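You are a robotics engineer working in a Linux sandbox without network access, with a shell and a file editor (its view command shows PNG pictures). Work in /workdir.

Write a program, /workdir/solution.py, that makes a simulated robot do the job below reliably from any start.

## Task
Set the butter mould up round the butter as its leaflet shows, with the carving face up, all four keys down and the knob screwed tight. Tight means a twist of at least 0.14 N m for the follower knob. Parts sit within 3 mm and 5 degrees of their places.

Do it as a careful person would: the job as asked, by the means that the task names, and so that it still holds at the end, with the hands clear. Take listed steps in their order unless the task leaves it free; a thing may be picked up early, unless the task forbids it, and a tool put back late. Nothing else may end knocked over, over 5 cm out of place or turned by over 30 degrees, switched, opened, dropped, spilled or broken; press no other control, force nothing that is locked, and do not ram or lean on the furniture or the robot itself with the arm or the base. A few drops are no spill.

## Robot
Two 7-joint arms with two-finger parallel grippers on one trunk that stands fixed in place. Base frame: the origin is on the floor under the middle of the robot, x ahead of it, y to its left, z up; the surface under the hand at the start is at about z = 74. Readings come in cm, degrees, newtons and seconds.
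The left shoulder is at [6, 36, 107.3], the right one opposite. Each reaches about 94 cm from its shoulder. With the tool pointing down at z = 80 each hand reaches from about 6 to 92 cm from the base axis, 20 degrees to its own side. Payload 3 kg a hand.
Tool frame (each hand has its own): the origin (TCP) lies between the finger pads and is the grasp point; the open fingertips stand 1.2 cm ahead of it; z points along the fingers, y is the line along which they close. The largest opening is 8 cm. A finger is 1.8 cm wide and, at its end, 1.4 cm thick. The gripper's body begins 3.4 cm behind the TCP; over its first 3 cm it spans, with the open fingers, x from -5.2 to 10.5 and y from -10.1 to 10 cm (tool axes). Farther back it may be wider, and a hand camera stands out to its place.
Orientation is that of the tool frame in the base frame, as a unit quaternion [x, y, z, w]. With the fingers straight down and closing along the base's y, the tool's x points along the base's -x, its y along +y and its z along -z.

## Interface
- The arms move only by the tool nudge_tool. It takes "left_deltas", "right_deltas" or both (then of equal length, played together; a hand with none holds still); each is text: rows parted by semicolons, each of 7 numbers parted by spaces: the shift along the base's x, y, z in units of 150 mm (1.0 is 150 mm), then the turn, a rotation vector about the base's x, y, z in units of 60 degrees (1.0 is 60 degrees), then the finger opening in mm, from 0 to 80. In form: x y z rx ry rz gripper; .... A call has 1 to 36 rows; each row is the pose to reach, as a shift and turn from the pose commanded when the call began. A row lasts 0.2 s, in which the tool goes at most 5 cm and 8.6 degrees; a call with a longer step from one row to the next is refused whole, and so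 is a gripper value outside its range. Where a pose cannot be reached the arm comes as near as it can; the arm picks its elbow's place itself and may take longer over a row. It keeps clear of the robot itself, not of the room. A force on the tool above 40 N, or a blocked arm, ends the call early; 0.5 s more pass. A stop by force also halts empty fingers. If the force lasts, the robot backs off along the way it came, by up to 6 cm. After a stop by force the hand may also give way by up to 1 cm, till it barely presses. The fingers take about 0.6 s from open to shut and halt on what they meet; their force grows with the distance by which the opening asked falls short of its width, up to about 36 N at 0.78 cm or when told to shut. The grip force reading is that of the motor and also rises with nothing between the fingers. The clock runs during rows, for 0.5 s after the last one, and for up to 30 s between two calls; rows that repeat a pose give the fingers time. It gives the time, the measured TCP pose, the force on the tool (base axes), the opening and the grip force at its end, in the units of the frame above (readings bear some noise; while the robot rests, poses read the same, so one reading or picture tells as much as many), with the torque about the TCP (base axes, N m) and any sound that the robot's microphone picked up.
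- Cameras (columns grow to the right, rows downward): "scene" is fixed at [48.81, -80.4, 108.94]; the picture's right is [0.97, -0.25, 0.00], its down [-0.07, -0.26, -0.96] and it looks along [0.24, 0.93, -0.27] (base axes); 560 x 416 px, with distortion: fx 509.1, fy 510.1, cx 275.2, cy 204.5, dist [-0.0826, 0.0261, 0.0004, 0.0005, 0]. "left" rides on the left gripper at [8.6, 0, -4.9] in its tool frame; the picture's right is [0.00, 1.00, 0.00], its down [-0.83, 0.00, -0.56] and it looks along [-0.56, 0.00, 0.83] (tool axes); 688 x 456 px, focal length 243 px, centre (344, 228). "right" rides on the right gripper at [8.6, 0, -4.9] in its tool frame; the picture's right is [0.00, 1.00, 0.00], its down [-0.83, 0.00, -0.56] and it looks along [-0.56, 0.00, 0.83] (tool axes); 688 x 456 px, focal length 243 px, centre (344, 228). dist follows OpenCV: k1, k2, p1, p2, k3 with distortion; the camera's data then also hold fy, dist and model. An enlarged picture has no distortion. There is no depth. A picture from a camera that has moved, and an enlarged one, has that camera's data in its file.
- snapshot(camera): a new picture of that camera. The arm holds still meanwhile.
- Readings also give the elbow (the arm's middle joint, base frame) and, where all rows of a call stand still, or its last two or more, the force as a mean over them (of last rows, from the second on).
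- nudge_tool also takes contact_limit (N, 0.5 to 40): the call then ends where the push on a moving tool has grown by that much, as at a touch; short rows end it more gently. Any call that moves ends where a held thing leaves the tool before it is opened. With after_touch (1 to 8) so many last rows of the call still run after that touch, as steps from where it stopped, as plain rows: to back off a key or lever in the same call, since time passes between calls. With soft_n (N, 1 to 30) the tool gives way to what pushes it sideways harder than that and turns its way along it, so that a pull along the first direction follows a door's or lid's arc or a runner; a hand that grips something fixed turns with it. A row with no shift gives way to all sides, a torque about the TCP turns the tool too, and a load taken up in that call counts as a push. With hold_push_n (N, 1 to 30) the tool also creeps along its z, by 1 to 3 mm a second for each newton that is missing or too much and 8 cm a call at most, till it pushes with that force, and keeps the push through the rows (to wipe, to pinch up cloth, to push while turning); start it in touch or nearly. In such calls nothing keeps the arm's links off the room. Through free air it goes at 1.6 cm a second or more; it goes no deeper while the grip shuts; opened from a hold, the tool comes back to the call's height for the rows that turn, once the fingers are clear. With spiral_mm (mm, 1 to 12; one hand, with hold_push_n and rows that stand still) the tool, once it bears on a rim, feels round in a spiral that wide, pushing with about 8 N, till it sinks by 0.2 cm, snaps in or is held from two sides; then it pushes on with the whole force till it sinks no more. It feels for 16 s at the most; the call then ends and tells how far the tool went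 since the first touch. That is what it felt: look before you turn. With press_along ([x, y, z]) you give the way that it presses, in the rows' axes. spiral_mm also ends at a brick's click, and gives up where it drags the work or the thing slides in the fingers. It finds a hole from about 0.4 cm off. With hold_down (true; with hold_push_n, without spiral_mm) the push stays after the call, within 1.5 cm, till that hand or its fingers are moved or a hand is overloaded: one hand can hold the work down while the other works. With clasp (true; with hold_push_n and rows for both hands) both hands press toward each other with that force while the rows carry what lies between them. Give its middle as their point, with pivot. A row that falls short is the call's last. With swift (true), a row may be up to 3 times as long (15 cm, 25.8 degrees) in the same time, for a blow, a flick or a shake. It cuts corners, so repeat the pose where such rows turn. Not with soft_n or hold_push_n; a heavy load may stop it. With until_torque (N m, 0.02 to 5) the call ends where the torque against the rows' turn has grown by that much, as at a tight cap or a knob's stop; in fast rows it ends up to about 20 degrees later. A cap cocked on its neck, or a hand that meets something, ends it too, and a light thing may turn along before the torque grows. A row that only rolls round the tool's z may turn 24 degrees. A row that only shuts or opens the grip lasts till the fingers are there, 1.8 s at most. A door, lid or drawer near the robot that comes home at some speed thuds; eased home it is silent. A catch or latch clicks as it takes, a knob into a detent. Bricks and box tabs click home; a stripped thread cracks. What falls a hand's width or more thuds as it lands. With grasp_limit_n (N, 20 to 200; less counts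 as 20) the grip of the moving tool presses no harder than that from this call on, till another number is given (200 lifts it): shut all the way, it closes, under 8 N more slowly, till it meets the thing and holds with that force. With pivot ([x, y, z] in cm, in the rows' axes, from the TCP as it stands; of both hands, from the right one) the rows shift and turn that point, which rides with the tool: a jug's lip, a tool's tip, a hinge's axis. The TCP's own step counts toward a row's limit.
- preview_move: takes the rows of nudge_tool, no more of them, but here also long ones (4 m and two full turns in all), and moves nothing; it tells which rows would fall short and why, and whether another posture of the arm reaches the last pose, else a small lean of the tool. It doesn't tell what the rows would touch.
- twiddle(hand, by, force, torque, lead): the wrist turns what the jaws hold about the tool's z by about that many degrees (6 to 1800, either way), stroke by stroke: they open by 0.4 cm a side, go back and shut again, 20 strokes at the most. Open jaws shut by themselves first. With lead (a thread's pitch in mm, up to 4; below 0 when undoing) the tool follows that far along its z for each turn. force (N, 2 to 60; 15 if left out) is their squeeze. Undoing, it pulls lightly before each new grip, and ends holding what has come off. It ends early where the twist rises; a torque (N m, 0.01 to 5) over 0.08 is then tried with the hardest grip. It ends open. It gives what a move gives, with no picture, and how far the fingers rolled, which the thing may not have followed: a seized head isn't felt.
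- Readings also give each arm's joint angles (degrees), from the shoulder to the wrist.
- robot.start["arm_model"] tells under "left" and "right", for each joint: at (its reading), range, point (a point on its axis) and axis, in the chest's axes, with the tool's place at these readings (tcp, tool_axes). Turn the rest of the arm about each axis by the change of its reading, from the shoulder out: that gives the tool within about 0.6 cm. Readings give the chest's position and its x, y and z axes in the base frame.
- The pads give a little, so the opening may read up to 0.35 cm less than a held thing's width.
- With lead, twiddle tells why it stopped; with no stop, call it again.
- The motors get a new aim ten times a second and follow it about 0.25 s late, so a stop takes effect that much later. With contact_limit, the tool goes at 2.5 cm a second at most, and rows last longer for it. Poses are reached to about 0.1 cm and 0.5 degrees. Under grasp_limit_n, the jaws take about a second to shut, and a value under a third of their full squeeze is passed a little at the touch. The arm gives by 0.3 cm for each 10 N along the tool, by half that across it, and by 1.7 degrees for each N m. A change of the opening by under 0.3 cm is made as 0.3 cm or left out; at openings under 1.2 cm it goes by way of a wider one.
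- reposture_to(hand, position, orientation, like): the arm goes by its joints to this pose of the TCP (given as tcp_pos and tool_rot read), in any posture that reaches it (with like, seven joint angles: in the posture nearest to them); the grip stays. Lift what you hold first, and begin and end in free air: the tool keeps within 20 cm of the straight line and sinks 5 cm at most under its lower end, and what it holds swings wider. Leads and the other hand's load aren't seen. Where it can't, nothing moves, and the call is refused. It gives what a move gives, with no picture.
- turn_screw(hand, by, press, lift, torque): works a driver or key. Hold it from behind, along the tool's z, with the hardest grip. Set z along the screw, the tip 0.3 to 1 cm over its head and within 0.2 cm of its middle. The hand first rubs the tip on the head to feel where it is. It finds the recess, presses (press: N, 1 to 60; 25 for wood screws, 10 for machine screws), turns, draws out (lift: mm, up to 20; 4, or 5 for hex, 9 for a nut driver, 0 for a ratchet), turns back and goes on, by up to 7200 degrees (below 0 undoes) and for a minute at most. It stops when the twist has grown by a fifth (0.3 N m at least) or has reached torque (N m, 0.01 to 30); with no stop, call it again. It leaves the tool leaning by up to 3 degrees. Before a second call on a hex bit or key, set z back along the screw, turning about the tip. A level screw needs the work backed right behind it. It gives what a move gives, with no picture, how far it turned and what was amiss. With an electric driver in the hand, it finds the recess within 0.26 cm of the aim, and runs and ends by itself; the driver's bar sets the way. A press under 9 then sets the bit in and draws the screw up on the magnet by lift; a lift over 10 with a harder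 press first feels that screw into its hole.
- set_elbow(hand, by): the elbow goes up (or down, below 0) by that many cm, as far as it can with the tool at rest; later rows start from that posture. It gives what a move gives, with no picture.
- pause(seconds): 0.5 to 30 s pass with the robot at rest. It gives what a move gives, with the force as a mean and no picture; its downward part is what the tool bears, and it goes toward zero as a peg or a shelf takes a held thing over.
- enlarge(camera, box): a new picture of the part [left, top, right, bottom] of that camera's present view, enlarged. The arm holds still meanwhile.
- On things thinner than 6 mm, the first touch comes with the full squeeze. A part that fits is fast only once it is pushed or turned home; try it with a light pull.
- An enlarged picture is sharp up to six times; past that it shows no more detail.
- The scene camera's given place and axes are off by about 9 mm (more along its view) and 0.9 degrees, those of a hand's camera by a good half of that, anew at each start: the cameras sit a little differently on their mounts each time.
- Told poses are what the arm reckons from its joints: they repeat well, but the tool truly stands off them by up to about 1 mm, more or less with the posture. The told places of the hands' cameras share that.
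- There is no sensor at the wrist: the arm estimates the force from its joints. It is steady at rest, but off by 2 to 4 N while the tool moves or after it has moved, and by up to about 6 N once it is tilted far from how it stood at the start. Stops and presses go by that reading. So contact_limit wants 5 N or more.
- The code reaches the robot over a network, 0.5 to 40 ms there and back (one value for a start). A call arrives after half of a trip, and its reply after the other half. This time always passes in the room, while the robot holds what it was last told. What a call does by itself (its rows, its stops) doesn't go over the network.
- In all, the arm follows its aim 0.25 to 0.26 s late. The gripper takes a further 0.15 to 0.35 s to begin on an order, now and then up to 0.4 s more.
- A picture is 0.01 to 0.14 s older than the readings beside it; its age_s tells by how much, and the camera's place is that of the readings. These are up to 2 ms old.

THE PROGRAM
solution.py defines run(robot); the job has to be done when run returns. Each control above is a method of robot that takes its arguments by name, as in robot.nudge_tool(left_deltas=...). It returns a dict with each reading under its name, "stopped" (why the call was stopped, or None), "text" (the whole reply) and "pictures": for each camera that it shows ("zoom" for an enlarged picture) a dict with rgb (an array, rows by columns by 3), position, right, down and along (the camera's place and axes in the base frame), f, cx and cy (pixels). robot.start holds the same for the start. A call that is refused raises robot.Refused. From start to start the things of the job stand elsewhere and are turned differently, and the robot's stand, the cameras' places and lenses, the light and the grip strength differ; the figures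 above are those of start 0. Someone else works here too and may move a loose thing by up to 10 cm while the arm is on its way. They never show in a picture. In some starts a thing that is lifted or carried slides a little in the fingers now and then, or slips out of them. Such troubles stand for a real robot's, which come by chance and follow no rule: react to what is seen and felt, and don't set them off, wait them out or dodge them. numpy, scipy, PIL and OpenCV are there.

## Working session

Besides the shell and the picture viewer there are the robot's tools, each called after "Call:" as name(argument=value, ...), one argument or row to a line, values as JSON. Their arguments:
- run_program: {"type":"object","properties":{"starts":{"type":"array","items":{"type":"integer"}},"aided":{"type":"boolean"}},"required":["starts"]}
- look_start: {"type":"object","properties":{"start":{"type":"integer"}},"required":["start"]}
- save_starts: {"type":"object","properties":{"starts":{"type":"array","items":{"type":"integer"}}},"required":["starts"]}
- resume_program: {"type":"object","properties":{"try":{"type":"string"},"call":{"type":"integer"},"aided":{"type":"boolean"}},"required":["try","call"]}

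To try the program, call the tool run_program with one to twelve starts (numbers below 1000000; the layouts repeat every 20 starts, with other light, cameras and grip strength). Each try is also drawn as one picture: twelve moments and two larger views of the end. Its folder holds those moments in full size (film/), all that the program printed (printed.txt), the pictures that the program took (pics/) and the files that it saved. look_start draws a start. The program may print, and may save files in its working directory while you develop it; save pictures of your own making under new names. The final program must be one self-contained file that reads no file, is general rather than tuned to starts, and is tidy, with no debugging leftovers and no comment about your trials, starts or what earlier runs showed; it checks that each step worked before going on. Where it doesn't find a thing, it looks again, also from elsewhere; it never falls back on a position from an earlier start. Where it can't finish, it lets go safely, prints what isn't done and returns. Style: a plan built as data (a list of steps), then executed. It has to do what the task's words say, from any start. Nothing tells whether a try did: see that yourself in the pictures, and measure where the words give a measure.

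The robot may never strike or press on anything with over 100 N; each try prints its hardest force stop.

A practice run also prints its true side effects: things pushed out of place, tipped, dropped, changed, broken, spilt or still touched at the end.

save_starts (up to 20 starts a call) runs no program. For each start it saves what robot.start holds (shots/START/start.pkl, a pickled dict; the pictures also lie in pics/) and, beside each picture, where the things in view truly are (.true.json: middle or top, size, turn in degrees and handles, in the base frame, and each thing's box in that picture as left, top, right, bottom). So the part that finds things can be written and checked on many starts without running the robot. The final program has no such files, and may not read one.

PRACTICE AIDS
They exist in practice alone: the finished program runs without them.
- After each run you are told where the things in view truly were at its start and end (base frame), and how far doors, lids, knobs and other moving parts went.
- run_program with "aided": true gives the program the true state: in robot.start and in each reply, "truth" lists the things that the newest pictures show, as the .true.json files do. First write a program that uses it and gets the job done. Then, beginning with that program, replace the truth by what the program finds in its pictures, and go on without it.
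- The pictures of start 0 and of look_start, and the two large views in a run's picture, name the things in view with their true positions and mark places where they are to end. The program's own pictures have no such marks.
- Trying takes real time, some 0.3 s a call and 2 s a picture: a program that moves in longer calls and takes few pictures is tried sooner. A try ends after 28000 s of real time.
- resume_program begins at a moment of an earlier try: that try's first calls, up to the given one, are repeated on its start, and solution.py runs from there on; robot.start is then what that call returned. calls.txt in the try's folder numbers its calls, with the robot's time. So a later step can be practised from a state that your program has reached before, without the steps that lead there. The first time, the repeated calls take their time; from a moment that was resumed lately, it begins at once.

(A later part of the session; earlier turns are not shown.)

Call:
run_program(
  starts=[300,301,302,303,304,305,306,307,308,309],
)

```text
start 300: the program ran to its end; ended at 1155 s after 487 calls; force stops 0; side effects: none; picture: runs/082_start300/film.png
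truly, at the start (base frame, cm): mould sole middle [74.6, -0.9, 75.4], turned -90.0 degrees; mould end middle [65.7, 34.4, 78.5], turned -91.0 degrees; mould side middle [77.6, 25.3, 78.0], turned -91.0 degrees; mould end middle [65.6, 28.4, 78.5], turned -91.0 degrees; mould side middle [83.1, 25.2, 78.0], turned -91.0 degrees; mould key middle [71.1, 21.9, 77.2], turned -91.0 degrees; mould key middle [71.0, 15.9, 77.2], turned -91.0 degrees; mould key middle [66.1, 21.9, 77.2], turned -91.0 degrees; mould key middle [66.0, 15.9, 77.2], turned -91.0 degrees; carved print plate middle [71.3, -25.4, 75.8], turned -89.0 degrees; butter block middle [79.2, -21.8, 77.4], turned -92.0 degrees; mould follower middle [56.5, -28.2, 76.8], turned -39.0 degrees; follower knob middle [60.2, 16.3, 77.6], turned 74.0 degrees; mould parts board middle [71.3, -25.4, 74.6], turned -89.0 degrees; mould rack middle [71.1, 25.4, 74.9], turned -91.0 degrees
truly, at the end (base frame, cm): mould sole middle [64.0, -1.5, 75.4], turned -90.0 degrees; mould end middle [64.0, 6.5, 79.5], turned 90.0 degrees; mould side middle [67.8, -1.5, 80.0], turned -90.0 degrees; mould end middle [63.9, -9.3, 79.5], turned 90.0 degrees; mould side middle [60.1, -1.4, 80.0], turned -90.0 degrees; mould key middle [59.1, 6.5, 82.0], turned 90.0 degrees; mould key middle [68.9, 6.4, 82.0], turned -90.0 degrees; mould key middle [59.0, -9.3, 82.0], turned 90.0 degrees; mould key middle [68.9, -9.4, 82.0], turned -91.0 degrees; butter block middle [64.1, -1.5, 79.8], turned -90.0 degrees; mould follower middle [64.0, -1.4, 83.5], turned -90.0 degrees; follower knob middle [64.0, -1.4, 86.7], turned -29.0 degrees; striped shirt middle [72.1, 54.6, 77.0], its own corners (two of the hem, then the upper outer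 ends) [[73.3, 51.4, 74.9], [74.0, 54.0, 74.1], [80.8, 60.4, 74.1], [62.2, 51.9, 74.2]], the middle of its top edge [70.5, 59.0, 74.2], 21% lying open; mould rack middle [71.1, 25.4, 74.9], turned -91.0 degrees; mould parts board middle [71.3, -25.4, 74.6], turned -89.0 degrees
fit part follower 0: the right hand stopped in row 11 (right hand): the held thing left the tool; the commanded pose is now the measured one
The mould is set up.

start 301: the program ran to its end; ended at 838 s after 391 calls; force stops 0; side effects: none; picture: runs/082_start301/film.png
truly, at the start (base frame, cm): mould sole middle [65.7, -5.8, 75.4], turned 96.0 degrees; mould end middle [64.9, 32.1, 78.5], turned -87.0 degrees; mould side middle [77.3, 23.6, 78.0], turned -87.0 degrees; mould end middle [65.2, 26.1, 78.5], turned -87.0 degrees; mould side middle [82.8, 23.9, 78.0], turned -87.0 degrees; mould key middle [71.0, 19.8, 77.2], turned -87.0 degrees; mould key middle [71.2, 13.8, 77.2], turned -87.0 degrees; mould key middle [66.0, 19.6, 77.2], turned -87.0 degrees; mould key middle [66.2, 13.6, 77.2], turned -87.0 degrees; carved print plate middle [71.0, -31.0, 75.8], turned -90.0 degrees; butter block middle [88.3, -29.5, 76.7], turned -90.0 degrees; mould follower middle [56.7, -34.7, 76.8], turned 110.0 degrees; follower knob middle [51.4, 16.8, 75.8], turned 152.0 degrees; mould parts board middle [71.0, -31.0, 74.6], turned -90.0 degrees; mould rack middle [70.8, 23.3, 74.9], turned -87.0 degrees
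truly, at the end (base frame, cm): mould sole middle [60.9, -5.8, 75.4], turned 96.0 degrees; mould end middle [60.1, 2.1, 79.5], turned 96.0 degrees; mould side middle [64.7, -5.4, 80.0], turned -84.0 degrees; mould end middle [61.7, -13.6, 79.5], turned -84.0 degrees; mould side middle [57.1, -6.2, 80.0], turned -84.0 degrees; mould key middle [55.2, 1.6, 82.0], turned 96.0 degrees; mould key middle [65.0, 2.6, 82.0], turned -84.0 degrees; mould key middle [56.8, -14.1, 82.0], turned 96.0 degrees; mould key middle [66.6, -13.1, 82.0], turned -84.0 degrees; carved print plate middle [60.9, -5.8, 77.1], turned -84.0 degrees; butter block middle [60.9, -5.8, 79.8], turned -83.0 degrees; mould follower middle [60.9, -5.8, 83.5], turned 97.0 degrees; follower knob middle [60.9, -5.8, 86.7], turned -56.0 degrees; striped shirt middle [72.2, 49.6, 77.0], its own corners (two of the hem, then the upper outer ends) [[73.3, 46.4, 74.9], [74.0, 49.0, 74.1], [80.8, 55.4, 74.1], [62.2, 46.9, 74.2]], the middle of its top edge [70.5, 53.9, 74.2], 21% lying open; mould parts board middle [71.0, -31.0, 74.6], turned -90.0 degrees; mould rack middle [70.8, 23.3, 74.9], turned -87.0 degrees
The mould is set up.

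start 302: the program ran to its end; ended at 927 s after 436 calls; force stops 0; side effects: none; picture: runs/082_start302/film.png
truly, at the start (base frame, cm): mould sole middle [74.1, -0.3, 75.4], turned -100.0 degrees; mould end middle [66.6, 37.2, 78.5], turned -92.0 degrees; mould side middle [78.3, 27.8, 78.0], turned -92.0 degrees; mould end middle [66.4, 31.2, 78.5], turned -92.0 degrees; mould side middle [83.8, 27.6, 78.0], turned -92.0 degrees; mould key middle [71.7, 24.5, 77.2], turned -92.0 degrees; mould key middle [71.5, 18.5, 77.2], turned -92.0 degrees; mould key middle [66.7, 24.7, 77.2], turned -92.0 degrees; mould key middle [66.5, 18.7, 77.2], turned -92.0 degrees; carved print plate middle [69.1, -35.7, 75.8], turned -27.0 degrees; butter block middle [87.9, -25.2, 76.8], turned 91.0 degrees; mould follower middle [52.5, -29.9, 76.4], turned -11.0 degrees; follower knob middle [59.7, 19.0, 77.6], turned -74.0 degrees; mould rack middle [71.8, 28.0, 74.9], turned -92.0 degrees; mould parts board middle [71.4, -27.5, 74.6], turned -89.0 degrees
truly, at the end (base frame, cm): mould sole middle [65.5, -0.2, 75.4], turned -100.0 degrees; mould end middle [67.0, 7.6, 79.5], turned 79.0 degrees; mould side middle [69.3, -0.9, 80.0], turned -101.0 degrees; mould end middle [64.1, -8.0, 79.5], turned 79.0 degrees; mould side middle [61.8, 0.5, 80.0], turned -101.0 degrees; mould key middle [62.1, 8.5, 82.0], turned 79.0 degrees; mould key middle [71.8, 6.6, 82.0], turned -101.0 degrees; mould key middle [59.2, -7.1, 82.0], turned 79.0 degrees; mould key middle [68.9, -8.9, 82.0], turned -101.0 degrees; carved print plate middle [65.5, -0.1, 77.1], turned -100.0 degrees; butter block middle [65.5, -0.1, 79.8], turned 80.0 degrees; mould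 follower middle [65.6, -0.2, 83.5], turned -100.0 degrees; follower knob middle [65.6, -0.2, 86.7], turned 147.0 degrees; striped shirt middle [72.2, 54.6, 77.0], its own corners (two of the hem, then the upper outer ends) [[73.3, 51.4, 74.9], [74.0, 54.0, 74.1], [80.8, 60.4, 74.1], [62.2, 51.9, 74.2]], the middle of its top edge [70.5, 58.9, 74.2], 21% lying open; mould rack middle [71.8, 27.8, 74.9], turned -92.0 degrees; mould parts board middle [71.4, -27.5, 74.6], turned -89.0 degrees
The mould is set up.

start 303: the program ran to its end; ended at 895 s after 413 calls; force stops 0; side effects: none; picture: runs/082_start303/film.png
truly, at the start (base frame, cm): mould sole middle [64.2, -6.3, 75.4], turned 147.0 degrees; mould end middle [62.5, 33.7, 78.5], turned -93.0 degrees; mould side middle [73.9, 24.1, 78.0], turned -93.0 degrees; mould end middle [62.1, 27.7, 78.5], turned -93.0 degrees; mould side middle [79.4, 23.8, 78.0], turned -93.0 degrees; mould key middle [67.3, 20.9, 77.2], turned -93.0 degrees; mould key middle [66.9, 14.9, 77.2], turned -93.0 degrees; mould key middle [62.3, 21.2, 77.2], turned -93.0 degrees; mould key middle [62.0, 15.2, 77.2], turned -93.0 degrees; carved print plate middle [65.9, -32.2, 75.8], turned -91.0 degrees; butter block middle [78.3, -40.2, 77.4], turned -90.0 degrees; mould follower middle [47.5, -34.8, 76.4], turned 168.0 degrees; follower knob middle [44.9, 16.3, 75.7], turned 127.0 degrees; mould parts board middle [65.9, -32.2, 74.6], turned -91.0 degrees; mould rack middle [67.5, 24.4, 74.9], turned -93.0 degrees; mould leaflet middle [94.5, -6.2, 87.3], turned -91.0 degrees
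truly, at the end (base frame, cm): mould sole middle [62.1, -5.6, 75.4], turned 147.0 degrees; mould end middle [55.5, -1.2, 79.5], turned -33.0 degrees; mould side middle [64.2, -2.3, 80.0], turned -33.0 degrees; mould end middle [68.7, -9.8, 79.5], turned -33.0 degrees; mould side middle [60.1, -8.7, 80.0], turned -33.0 degrees; mould key middle [52.9, -5.4, 82.0], turned -33.0 degrees; mould key middle [58.2, 2.9, 82.0], turned -33.0 degrees; mould key middle [66.0, -14.0, 82.0], turned 147.0 degrees; mould key middle [71.5, -5.7, 82.0], turned -33.0 degrees; butter block middle [62.2, -5.6, 79.8], turned -33.0 degrees; mould follower middle [62.1, -5.5, 83.5], turned 148.0 degrees; follower knob middle [62.1, -5.5, 86.7], turned 168.0 degrees; striped shirt middle [67.2, 49.6, 77.0], its own corners (two of the hem, then the upper outer ends) [[68.3, 46.4, 74.9], [69.0, 49.0, 74.1], [75.8, 55.4, 74.1], [57.2, 46.9, 74.2]], the middle of its top edge [65.5, 53.9, 74.2], 21% lying open; mould parts board middle [65.9, -32.2, 74.6], turned -91.0 degrees; mould rack middle [67.5, 24.4, 74.9], turned -93.0 degrees
fit part key 1: the left hand stopped in row 6 (left hand): the held thing left the tool; the commanded pose is now the measured one
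The mould is set up.

start 304: the program ran to its end; ended at 800 s after 384 calls; force stops 0; side effects: none; picture: runs/082_start304/film.png
truly, at the start (base frame, cm): mould sole middle [69.1, -0.3, 75.4], turned -86.0 degrees; mould end middle [62.7, 38.7, 78.5], turned -99.0 degrees; mould side middle [73.2, 28.0, 78.0], turned -99.0 degrees; mould end middle [61.8, 32.8, 78.5], turned -99.0 degrees; mould side middle [78.6, 27.1, 78.0], turned -99.0 degrees; mould key middle [66.2, 25.5, 77.2], turned -99.0 degrees; mould key middle [65.3, 19.6, 77.2], turned -99.0 degrees; mould key middle [61.3, 26.3, 77.2], turned -99.0 degrees; mould key middle [60.4, 20.3, 77.2], turned -99.0 degrees; carved print plate middle [67.7, -22.3, 75.8], turned 93.0 degrees; butter block middle [78.1, -30.5, 77.4], turned 77.0 degrees; mould follower middle [54.5, -31.3, 76.8], turned -122.0 degrees; follower knob middle [49.5, 34.3, 75.7], turned -153.0 degrees; mould parts board middle [66.4, -25.5, 74.6], turned -88.0 degrees; mould rack middle [66.8, 28.9, 74.9], turned -99.0 degrees; striped shirt middle [67.2, 54.6, 77.0], its own corners (two of the hem, then the upper outer ends) [[68.3, 51.4, 74.9], [69.0, 54.0, 74.1], [75.8, 60.4, 74.1], [57.2, 51.9, 74.2]], the middle of its top edge [65.5, 58.9, 74.2], 21% lying open
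truly, at the end (base frame, cm): mould sole middle [64.4, -0.6, 75.4], turned -86.0 degrees; mould end middle [64.0, 7.4, 79.5], turned -87.0 degrees; mould side middle [68.3, -0.2, 80.0], turned -87.0 degrees; mould end middle [64.9, -8.4, 79.5], turned 93.0 degrees; mould side middle [60.6, -0.7, 80.0], turned -87.0 degrees; mould key middle [59.0, 7.1, 82.0], turned 93.0 degrees; mould key middle [68.9, 7.8, 82.0], turned -87.0 degrees; mould key middle [60.0, -8.7, 82.0], turned 93.0 degrees; mould key middle [69.8, -8.1, 82.0], turned -87.0 degrees; carved print plate middle [64.5, -0.6, 77.1], turned 94.0 degrees; butter block middle [64.5, -0.7, 79.8], turned 94.0 degrees; mould follower middle [64.4, -0.4, 83.5], turned -86.0 degrees; follower knob middle [64.4, -0.4, 86.7], turned -57.0 degrees; striped shirt middle [67.2, 54.6, 77.0], its own corners (two of the hem, then the upper outer ends) [[68.3, 51.4, 74.9], [69.0, 54.0, 74.1], [75.8, 60.4, 74.1], [57.2, 51.9, 74.2]], the middle of its top edge [65.5, 58.9, 74.2], 21% lying open; mould rack middle [66.7, 28.8, 74.9], turned -99.0 degrees; mould parts board middle [66.4, -25.5, 74.6], turned -88.0 degrees
The mould is set up.

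start 305: the program ran to its end; ended at 1405 s after 625 calls; force stops 0; side effects: none; picture: runs/082_start305/film.png
truly, at the start (base frame, cm): mould sole middle [72.1, -8.1, 75.4], turned -88.0 degrees; mould end middle [65.5, 31.0, 78.5], turned -90.0 degrees; mould side middle [77.5, 22.0, 78.0], turned -90.0 degrees; mould end middle [65.5, 25.0, 78.5], turned -90.0 degrees; mould side middle [83.0, 22.0, 78.0], turned -90.0 degrees; mould key middle [71.0, 18.5, 77.2], turned -90.0 degrees; mould key middle [71.0, 12.5, 77.2], turned -90.0 degrees; mould key middle [66.0, 18.5, 77.2], turned -90.0 degrees; mould key middle [66.0, 12.5, 77.2], turned -90.0 degrees; carved print plate middle [73.4, -36.3, 75.8], turned -81.0 degrees; butter block middle [83.2, -34.7, 77.4], turned -81.0 degrees; mould follower middle [54.1, -31.1, 76.4], turned 34.0 degrees; follower knob middle [52.0, 16.8, 75.7], turned -127.0 degrees; mould rack middle [71.0, 22.0, 74.9], turned -90.0 degrees; mould parts board middle [73.4, -36.3, 74.6], turned -81.0 degrees; striped shirt middle [72.2, 49.6, 77.0], its own corners (two of the hem, then the upper outer ends) [[73.3, 46.4, 74.9], [74.0, 49.0, 74.1], [80.8, 55.4, 74.1], [62.2, 46.9, 74.2]], the middle of its top edge [70.5, 53.9, 74.2], 21% lying open
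truly, at the end (base frame, cm): mould sole middle [59.5, -6.8, 75.4], turned -88.0 degrees; mould end middle [59.2, 1.1, 79.5], turned 92.0 degrees; mould side middle [63.3, -6.6, 80.0], turned -88.0 degrees; mould end middle [59.7, -14.7, 79.5], turned 92.0 degrees; mould side middle [55.7, -6.9, 80.0], turned 92.0 degrees; mould key middle [54.3, 0.9, 82.0], turned 92.0 degrees; mould key middle [64.2, 1.3, 82.0], turned -88.0 degrees; mould key middle [54.8, -14.9, 82.0], turned 92.0 degrees; mould key middle [64.7, -14.5, 82.0], turned -88.0 degrees; butter block middle [59.5, -6.9, 79.8], turned -88.0 degrees; mould follower middle [59.5, -6.7, 83.5], turned 94.0 degrees; follower knob middle [59.5, -6.7, 86.7], turned -60.0 degrees; striped shirt middle [72.2, 49.6, 77.0], its own corners (two of the hem, then the upper outer ends) [[73.3, 46.4, 74.9], [74.0, 49.0, 74.1], [80.8, 55.4, 74.1], [62.2, 46.9, 74.2]], the middle of its top edge [70.5, 53.9, 74.2], 21% lying open; mould parts board middle [73.4, -36.3, 74.6], turned -81.0 degrees; mould rack middle [70.7, 21.9, 74.9], turned -90.0 degrees
fit part end 0: the left hand stopped in row 16 (left hand): the held thing left the tool; the commanded pose is now the measured one
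hang on tenons side 1: the left hand stopped in row 5 (left hand): the held thing left the tool; the commanded pose is now the measured one
hang on tenons side 1: the side does not come up with the hand
The mould is set up.

start 306: the program ran to its end; ended at 972 s after 477 calls; force stops 0; side effects: none; picture: runs/082_start306/film.png
truly, at the start (base frame, cm): mould sole middle [70.0, 4.6, 75.4], turned -85.0 degrees; mould end middle [60.3, 42.1, 78.5], turned -87.0 degrees; mould side middle [72.8, 33.8, 78.0], turned -87.0 degrees; mould end middle [60.6, 36.1, 78.5], turned -87.0 degrees; mould side middle [78.3, 34.1, 78.0], turned -87.0 degrees; mould key middle [66.5, 29.9, 77.2], turned -87.0 degrees; mould key middle [66.8, 23.9, 77.2], turned -87.0 degrees; mould key middle [61.5, 29.7, 77.2], turned -87.0 degrees; mould key middle [61.8, 23.7, 77.2], turned -87.0 degrees; carved print plate middle [65.7, -20.9, 75.8], turned -93.0 degrees; butter block middle [82.7, -27.4, 76.7], turned 88.0 degrees; mould follower middle [47.9, -19.3, 76.4], turned -60.0 degrees; follower knob middle [46.6, 30.7, 75.7], turned -29.0 degrees; mould rack middle [66.3, 33.4, 74.9], turned -87.0 degrees; mould parts board middle [65.7, -20.9, 74.6], turned -93.0 degrees; striped shirt middle [67.1, 59.6, 77.0], its own corners (two of the hem, then the upper outer ends) [[68.3, 56.4, 74.9], [69.0, 59.0, 74.1], [75.8, 65.4, 74.1], [57.2, 56.9, 74.2]], the middle of its top edge [65.5, 64.0, 74.2], 21% lying open
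truly, at the end (base frame, cm): mould sole middle [68.3, 4.7, 75.4], turned -85.0 degrees; mould end middle [67.7, 12.6, 79.5], turned 94.0 degrees; mould side middle [72.1, 5.1, 80.0], turned -86.0 degrees; mould end middle [68.9, -3.1, 79.5], turned 94.0 degrees; mould side middle [64.5, 4.5, 80.0], turned -86.0 degrees; mould key middle [62.8, 12.2, 82.0], turned 94.0 degrees; mould key middle [72.6, 13.0, 82.0], turned -86.0 degrees; mould key middle [64.0, -3.5, 82.0], turned 94.0 degrees; mould key middle [73.8, -2.7, 82.0], turned -86.0 degrees; carved print plate middle [68.3, 4.7, 77.1], turned -85.0 degrees; butter block middle [68.3, 4.7, 79.8], turned 95.0 degrees; mould follower middle [68.3, 4.7, 83.5], turned -85.0 degrees; follower knob middle [68.3, 4.7, 86.7], turned -36.0 degrees; mould rack middle [66.3, 33.4, 74.9], turned -87.0 degrees; striped shirt middle [67.1, 59.6, 77.0], its own corners (two of the hem, then the upper outer ends) [[68.3, 56.4, 74.9], [69.0, 59.0, 74.1], [75.8, 65.4, 74.1], [57.2, 56.9, 74.2]], the middle of its top edge [65.5, 64.0, 74.2], 21% lying open; mould parts board middle [65.7, -20.8, 74.6], turned -93.0 degrees
The mould is set up.

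start 307: the program ran to its end; ended at 1052 s after 470 calls; force stops 0; side effects: none; picture: runs/082_start307/film.png
truly, at the start (base frame, cm): mould sole middle [79.4, -5.7, 75.4], turned -13.0 degrees; mould end middle [70.2, 30.7, 78.5], turned -89.0 degrees; mould side middle [82.2, 21.8, 78.0], turned -89.0 degrees; mould end middle [70.2, 24.7, 78.5], turned -89.0 degrees; mould side middle [87.7, 21.8, 78.0], turned -89.0 degrees; mould key middle [75.8, 18.2, 77.2], turned -89.0 degrees; mould key middle [75.8, 12.2, 77.2], turned -89.0 degrees; mould key middle [70.8, 18.2, 77.2], turned -89.0 degrees; mould key middle [70.8, 12.2, 77.2], turned -89.0 degrees; carved print plate middle [75.0, -33.8, 75.8], turned -83.0 degrees; butter block middle [86.8, -34.4, 77.4], turned 119.0 degrees; mould follower middle [58.8, -30.3, 76.5], turned 41.0 degrees; follower knob middle [62.9, 17.1, 77.6], turned 86.0 degrees; mould rack middle [75.7, 21.7, 74.9], turned -89.0 degrees; striped shirt middle [77.2, 49.6, 77.0], its own corners (two of the hem, then the upper outer ends) [[78.3, 46.4, 74.9], [79.0, 49.0, 74.1], [85.8, 55.4, 74.1], [67.2, 46.8, 74.2]], the middle of its top edge [75.5, 53.9, 74.2], 21% lying open; mould parts board middle [75.9, -31.1, 74.6], turned -89.0 degrees
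truly, at the end (base frame, cm): mould sole middle [62.2, -3.8, 75.4], turned -12.0 degrees; mould end middle [54.5, -2.2, 79.5], turned 168.0 degrees; mould side middle [63.1, -0.1, 80.0], turned -13.0 degrees; mould end middle [69.9, -5.5, 79.5], turned -12.0 degrees; mould side middle [61.4, -7.5, 80.0], turned -13.0 degrees; mould key middle [53.5, -7.0, 82.0], turned -13.0 degrees; mould key middle [55.6, 2.7, 82.0], turned -12.0 degrees; mould key middle [68.8, -10.3, 82.0], turned -13.0 degrees; mould key middle [71.0, -0.7, 82.0], turned -12.0 degrees; butter block middle [62.2, -3.9, 79.8], turned 168.0 degrees; mould follower middle [62.3, -3.9, 83.5], turned -12.0 degrees; follower knob middle [62.3, -3.9, 86.7], turned -15.0 degrees; striped shirt middle [77.2, 49.6, 77.0], its own corners (two of the hem, then the upper outer ends) [[78.3, 46.4, 74.9], [79.0, 49.0, 74.1], [85.8, 55.4, 74.1], [67.2, 46.8, 74.2]], the middle of its top edge [75.5, 53.9, 74.2], 21% lying open; mould parts board middle [75.9, -31.1, 74.6], turned -89.0 degrees
fit part end 1: the left hand stopped in row 4 (left hand): the held thing left the tool; the commanded pose is now the measured one
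fit part plate 0: the plate does not come up with the hand
The mould is set up.

start 308: the program ran to its end; ended at 855 s after 393 calls; force stops 0; side effects: none; picture: runs/082_start308/film.png
truly, at the start (base frame, cm): mould sole middle [67.6, -1.6, 75.4], turned -87.0 degrees; mould end middle [60.6, 35.1, 78.5], turned -92.0 degrees; mould side middle [72.2, 25.7, 78.0], turned -92.0 degrees; mould end middle [60.4, 29.2, 78.5], turned -92.0 degrees; mould side middle [77.7, 25.4, 78.0], turned -92.0 degrees; mould key middle [65.6, 22.4, 77.2], turned -92.0 degrees; mould key middle [65.3, 16.4, 77.2], turned -92.0 degrees; mould key middle [60.6, 22.6, 77.2], turned -92.0 degrees; mould key middle [60.3, 16.6, 77.2], turned -92.0 degrees; carved print plate middle [67.7, -35.8, 75.8], turned 80.0 degrees; butter block middle [78.8, -28.6, 77.4], turned 94.0 degrees; mould follower middle [52.2, -30.2, 76.8], turned -115.0 degrees; follower knob middle [45.8, 24.6, 75.6], turned -160.0 degrees; mould rack middle [65.7, 25.9, 74.9], turned -92.0 degrees; mould parts board middle [67.1, -28.3, 74.6], turned -85.0 degrees; striped shirt middle [67.1, 54.6, 77.0], its own corners (two of the hem, then the upper outer ends) [[68.3, 51.4, 74.9], [69.0, 54.0, 74.1], [75.8, 60.4, 74.1], [57.2, 51.9, 74.2]], the middle of its top edge [65.5, 59.0, 74.2], 21% lying open
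truly, at the end (base frame, cm): mould sole middle [63.0, -2.6, 75.4], turned -87.0 degrees; mould end middle [62.7, 5.3, 79.5], turned 92.0 degrees; mould side middle [66.8, -2.4, 80.0], turned -88.0 degrees; mould end middle [63.4, -10.5, 79.5], turned 92.0 degrees; mould side middle [59.2, -2.7, 80.0], turned -88.0 degrees; mould key middle [57.8, 5.1, 82.0], turned 92.0 degrees; mould key middle [67.6, 5.5, 82.0], turned -88.0 degrees; mould key middle [58.4, -10.7, 82.0], turned 92.0 degrees; mould key middle [68.3, -10.3, 82.0], turned -88.0 degrees; carved print plate middle [63.0, -2.7, 77.1], turned 93.0 degrees; butter block middle [63.1, -2.6, 79.8], turned 93.0 degrees; mould follower middle [63.0, -2.6, 83.5], turned -87.0 degrees; follower knob middle [63.0, -2.6, 86.7], turned 167.0 degrees; striped shirt middle [67.1, 54.6, 77.0], its own corners (two of the hem, then the upper outer ends) [[68.3, 51.4, 74.9], [69.0, 54.0, 74.1], [75.8, 60.4, 74.1], [57.2, 51.9, 74.2]], the middle of its top edge [65.5, 59.0, 74.2], 21% lying open; mould parts board middle [67.1, -28.3, 74.6], turned -85.0 degrees; mould rack middle [65.7, 25.8, 74.9], turned -92.0 degrees
fit part butter 0: the butter does not come up with the hand
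The mould is set up.

start 309: the program ran to its end; ended at 908 s after 404 calls; force stops 0; side effects: none; picture: runs/082_start309/film.png
truly, at the start (base frame, cm): mould sole middle [76.8, -2.7, 75.4], turned -91.0 degrees; mould end middle [71.3, 36.7, 78.5], turned -94.0 degrees; mould side middle [82.7, 26.9, 78.0], turned -94.0 degrees; mould end middle [70.9, 30.7, 78.5], turned -94.0 degrees; mould side middle [88.1, 26.5, 78.0], turned -94.0 degrees; mould key middle [75.9, 23.8, 77.2], turned -94.0 degrees; mould key middle [75.5, 17.8, 77.2], turned -94.0 degrees; mould key middle [70.9, 24.2, 77.2], turned -94.0 degrees; mould key middle [70.5, 18.2, 77.2], turned -94.0 degrees; carved print plate middle [76.9, -34.5, 75.8], turned -102.0 degrees; butter block middle [87.7, -20.0, 77.4], turned -8.0 degrees; mould follower middle [59.1, -24.9, 76.5], turned 54.0 degrees; follower knob middle [64.7, 25.3, 77.6], turned -79.0 degrees; mould parts board middle [75.9, -26.6, 74.6], turned -92.0 degrees
truly, at the end (base frame, cm): mould sole middle [65.2, -0.6, 75.4], turned -91.0 degrees; mould end middle [65.4, 7.3, 79.5], turned 88.0 degrees; mould side middle [69.0, -0.7, 80.0], turned -92.0 degrees; mould end middle [65.0, -8.5, 79.5], turned 88.0 degrees; mould side middle [61.4, -0.4, 80.0], turned -92.0 degrees; mould key middle [60.5, 7.5, 82.0], turned 88.0 degrees; mould key middle [70.4, 7.2, 82.0], turned -92.0 degrees; mould key middle [60.1, -8.4, 82.0], turned 88.0 degrees; mould key middle [69.9, -8.6, 82.0], turned -92.0 degrees; butter block middle [65.2, -0.6, 79.8], turned -91.0 degrees; mould follower middle [65.1, -0.5, 83.5], turned 89.0 degrees; follower knob middle [65.1, -0.5, 86.7], turned 165.0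 degrees; striped shirt middle [77.2, 54.6, 77.0], its own corners (two of the hem, then the upper outer ends) [[78.3, 51.4, 74.9], [79.0, 54.0, 74.1], [85.8, 60.4, 74.1], [67.2, 51.8, 74.2]], the middle of its top edge [75.5, 58.9, 74.2], 21% lying open; mould rack middle [76.9, 27.2, 74.9], turned -94.0 degrees; mould parts board middle [75.9, -26.6, 74.6], turned -92.0 degrees
fit part butter 0: the butter does not come up with the hand
The mould is set up.
```

```bash
cd /workdir; cat src/[a-h]_*.py | cmp - solution.py && echo "solution.py is the clean build"; ls -d runs/082_*; ls runs/082_start308; for d in runs/082_*; do echo "== $d"; cut -c1-150 $d/printed.txt; done; cat dev/final.py
```

```text
solution.py is the clean build
runs/082_start300
runs/082_start301
runs/082_start302
runs/082_start303
runs/082_start304
runs/082_start305
runs/082_start306
runs/082_start307
runs/082_start308
runs/082_start309
calls.txt
film
film.png
pics
printed.txt
solution.py
== runs/082_start300
fit part follower 0: the right hand stopped in row 11 (right hand): the held thing left the tool; the commanded pose is now the measured one
The mould is set up.
== runs/082_start301
The mould is set up.
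== runs/082_start302
The mould is set up.
== runs/082_start303
fit part key 1: the left hand stopped in row 6 (left hand): the held thing left the tool; the commanded pose is now the measured one
The mould is set up.
== runs/082_start304
The mould is set up.
== runs/082_start305
fit part end 0: the left hand stopped in row 16 (left hand): the held thing left the tool; the commanded pose is now the measured one
hang on tenons side 1: the left hand stopped in row 5 (left hand): the held thing left the tool; the commanded pose is now the measured one
hang on tenons side 1: the side does not come up with the hand
The mould is set up.
== runs/082_start306
The mould is set up.
== runs/082_start307
fit part end 1: the left hand stopped in row 4 (left hand): the held thing left the tool; the commanded pose is now the measured one
fit part plate 0: the plate does not come up with the hand
The mould is set up.
== runs/082_start308
fit part butter 0: the butter does not come up with the hand
The mould is set up.
== runs/082_start309
fit part butter 0: the butter does not come up with the hand
The mould is set up.
# usage: final.py RUNPREFIX : true offsets (mm) of the parts from their places, from the last truth of aided runs
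exec(open('/workdir/dev/vt.py').read())
import os
def offsets(truth):
    th=true_things(truth); s=[t for t in th if t.kind=='sole'][0]; ends=[t for t in th if t.kind=='end']
    out=[]
    for k,Ps in PLACES.items():
        for P in Ps:
            c=[(apply(inv(s.T),t.p)-P[:3,3],t) for t in th if t.kind==k]
            if c:
                d,t=min(c,key=lambda q:size(q[0])); a=(yaw_of(t.T)-yaw_of(s.T)+90)%180-90
                out.append('%s(%s)%s%s'%(k[:3],','.join('%.0f'%(10*x+0.001) for x in d).replace('-0','0'),'' if k=='knob' or abs(a)<1.5 else 'y%.0f'%a,'t%d'%t.tilt if t.tilt else '') if size(d)<1.5 else k[:3]+'-')
    return ' '.join(out)
if __name__=='__main__':
  for d in sorted(glob.glob('/workdir/runs/%s*'%sys.argv[1])):
    last={}
    with open(d+'/log.pkl','rb') as f:
        while True:
            try: l=pickle.load(f)
            except Exception: break
            if l['truth'] and any(x['name']=='mould sole' for x in l['truth']): last=l['truth']
    print(os.path.basename(d),offsets(last) if last else '')
```

View /workdir/runs/082_start305/film.png

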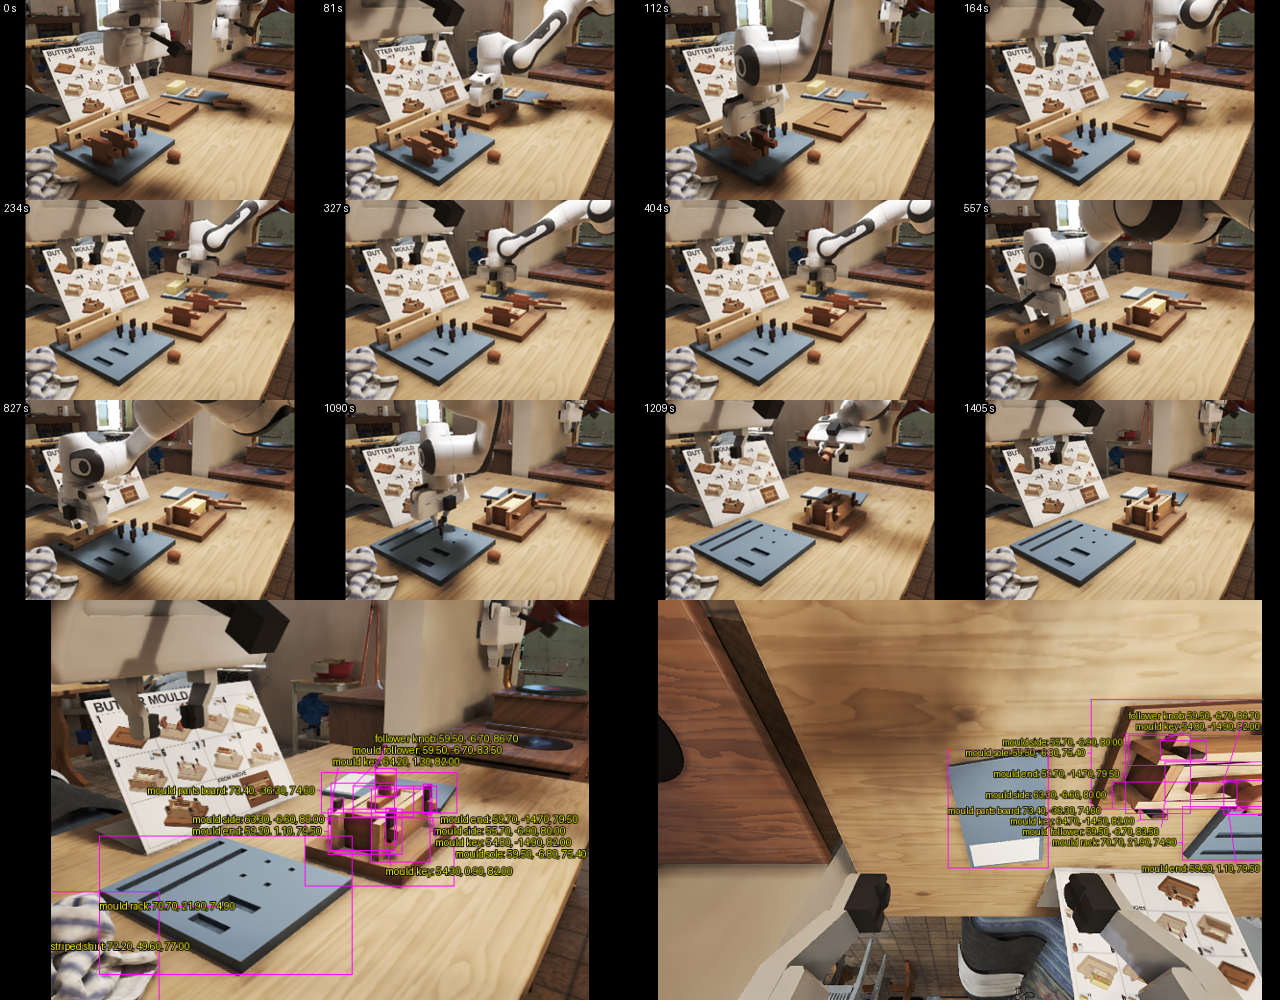

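```bash
cd /workdir; cat > v/off082.py <<'E'
import numpy as np
# sole x y yaw | ends | sides | keys | butter, follower, knob : x y yaw, as reported at the end
D={300:"64.0 -1.5 -90|64.0 6.5 90,63.9 -9.3 90|67.8 -1.5 -90,60.1 -1.4 -90|59.1 6.5 90,68.9 6.4 -90,59.0 -9.3 90,68.9 -9.4 -91|64.1 -1.5 -90,64.0 -1.4 -90",
301:"60.9 -5.8 96|60.1 2.1 96,61.7 -13.6 -84|64.7 -5.4 -84,57.1 -6.2 -84|55.2 1.6 96,65.0 2.6 -84,56.8 -14.1 96,66.6 -13.1 -84|60.9 -5.8 -83,60.9 -5.8 97",
302:"65.5 -0.2 -100|67.0 7.6 79,64.1 -8.0 79|69.3 -0.9 -101,61.8 0.5 -101|62.1 8.5 79,71.8 6.6 -101,59.2 -7.1 79,68.9 -8.9 -101|65.5 -0.1 80,65.6 -0.2 -100",
303:"62.1 -5.6 147|55.5 -1.2 -33,68.7 -9.8 -33|64.2 -2.3 -33,60.1 -8.7 -33|52.9 -5.4 -33,58.2 2.9 -33,66.0 -14.0 147,71.5 -5.7 -33|62.2 -5.6 -33,62.1 -5.5 148",
304:"64.4 -0.6 -86|64.0 7.4 -87,64.9 -8.4 93|68.3 -0.2 -87,60.6 -0.7 -87|59.0 7.1 93,68.9 7.8 -87,60.0 -8.7 93,69.8 -8.1 -87|64.5 -0.7 94,64.4 -0.4 -86",
305:"59.5 -6.8 -88|59.2 1.1 92,59.7 -14.7 92|63.3 -6.6 -88,55.7 -6.9 92|54.3 0.9 92,64.2 1.3 -88,54.8 -14.9 92,64.7 -14.5 -88|59.5 -6.9 -88,59.5 -6.7 94",
306:"68.3 4.7 -85|67.7 12.6 94,68.9 -3.1 94|72.1 5.1 -86,64.5 4.5 -86|62.8 12.2 94,72.6 13.0 -86,64.0 -3.5 94,73.8 -2.7 -86|68.3 4.7 95,68.3 4.7 -85",
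307:"62.2 -3.8 -12|54.5 -2.2 168,69.9 -5.5 -12|63.1 -0.1 -13,61.4 -7.5 -13|53.5 -7.0 -13,55.6 2.7 -12,68.8 -10.3 -13,71.0 -0.7 -12|62.2 -3.9 168,62.3 -3.9 -12",
308:"63.0 -2.6 -87|62.7 5.3 92,63.4 -10.5 92|66.8 -2.4 -88,59.2 -2.7 -88|57.8 5.1 92,67.6 5.5 -88,58.4 -10.7 92,68.3 -10.3 -88|63.1 -2.6 93,63.0 -2.6 -87",
309:"65.2 -0.6 -91|65.4 7.3 88,65.0 -8.5 88|69.0 -0.7 -92,61.4 -0.4 -92|60.5 7.5 88,70.4 7.2 -92,60.1 -8.4 88,69.9 -8.6 -92|65.2 -0.6 -91,65.1 -0.5 89"}
P=[(7.9,0),(0,3.72),(7.9,4.89),(0,0)]
for k,s in D.items():
    g=[np.array([r.split() for r in x.split(',')],float) for x in s.split('|')]; o=g[0][0]; a=np.radians(o[2]); R=np.array([[np.cos(a),np.sin(a)],[-np.sin(a),np.cos(a)]])
    print(k,'worst mm (ends, sides, keys, butter/follower):',[round(10*np.linalg.norm(np.abs((x[:,:2]-o[:2])@R.T)-p,axis=1).max(),1).item() for x,p in zip(g[1:],P)],'worst turn',max(np.abs((x[:,2]-o[2]+90)%180-90).max() for x in g[1:]))
E
python3 v/off082.py; head -c 900 runs/082_start308/calls.txt; echo; for d in runs/082_*; do echo $d; grep -i twiddle $d/calls.txt | tail -1 | cut -c1-420; done; grep -n -i "left the tool" runs/082_start30[89]/calls.txt | cut -c1-300
```

```text
300 worst mm (ends, sides, keys, butter/follower): [1.4, 2.1, 1.5, 1.0] worst turn 1.0
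301 worst mm (ends, sides, keys, butter/follower): [0.6, 1.0, 0.9, 0.0] worst turn 1.0
302 worst mm (ends, sides, keys, butter/follower): [1.3, 1.5, 1.7, 1.0] worst turn 1.0
303 worst mm (ends, sides, keys, butter/follower): [1.1, 1.9, 1.5, 1.0] worst turn 1.0
304 worst mm (ends, sides, keys, butter/follower): [1.9, 2.4, 2.5, 2.0] worst turn 1.0
305 worst mm (ends, sides, keys, butter/follower): [0.8, 1.1, 1.0, 1.0] worst turn 2.0
306 worst mm (ends, sides, keys, butter/follower): [1.1, 1.6, 1.5, 0.0] worst turn 1.0
307 worst mm (ends, sides, keys, butter/follower): [0.6, 1.4, 1.3, 1.4] worst turn 1.0
308 worst mm (ends, sides, keys, butter/follower): [1.1, 1.3, 1.4, 1.0] worst turn 1.0
309 worst mm (ends, sides, keys, butter/follower): [0.6, 1.6, 1.7, 1.4] worst turn 1.0
1 1.8 s nudge_tool
2 3.3 s nudge_tool
3 3.3 s snapshot
4 3.4 s snapshot
5 8.6 s nudge_tool
6 11.2 s nudge_tool
7 11.2 s snapshot
8 14.4 s nudge_tool
9 14.4 s snapshot
10 17.8 s nudge_tool
11 17.8 s snapshot
12 32.0 s nudge_tool
13 33.5 s nudge_tool
14 36.7 s nudge_tool
15 36.7 s snapshot
16 39.9 s nudge_tool
17 39.9 s snapshot
18 43.2 s nudge_tool
19 43.3 s snapshot
20 75.2 s nudge_tool
21 75.2 s snapshot
22 79.5 s nudge_tool
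23 81.2 s nudge_tool
24 85.1 s nudge_tool
25 86.7 s nudge_tool
26 87.6 s nudge_tool
27 88.7 s nudge_tool
28 88.7 s snapshot
29 93.9 s nudge_tool
30 94.9 s nudge_tool
31 100.4 s nudge_tool
32 101.3 s nudge_tool
33 101.4 s enlarge
34 105.3 s nudge_tool
35 105.4 s snapshot
36 108.5 s nudge_tool
37 110.2 s nudge_tool
38 111.9 s nudge_tool
39 113.4 s nudge_tool
40 113.4 s snapshot
41 118.9 s nudge_tool
42 119.9 s nudge_tool
43 123.1 s nudge_tool
44 123.1 s snapshot
45 12
runs/082_start300
476 1136.4 s twiddle
runs/082_start301
380 818.3 s twiddle
runs/082_start302
425 908.0 s twiddle
runs/082_start303
402 876.5 s twiddle
runs/082_start304
373 781.1 s twiddle
runs/082_start305
614 1385.8 s twiddle
runs/082_start306
465 948.6 s twiddle
runs/082_start307
459 1034.3 s twiddle
runs/082_start308
382 836.3 s twiddle
runs/082_start309
393 889.3 s twiddle
```

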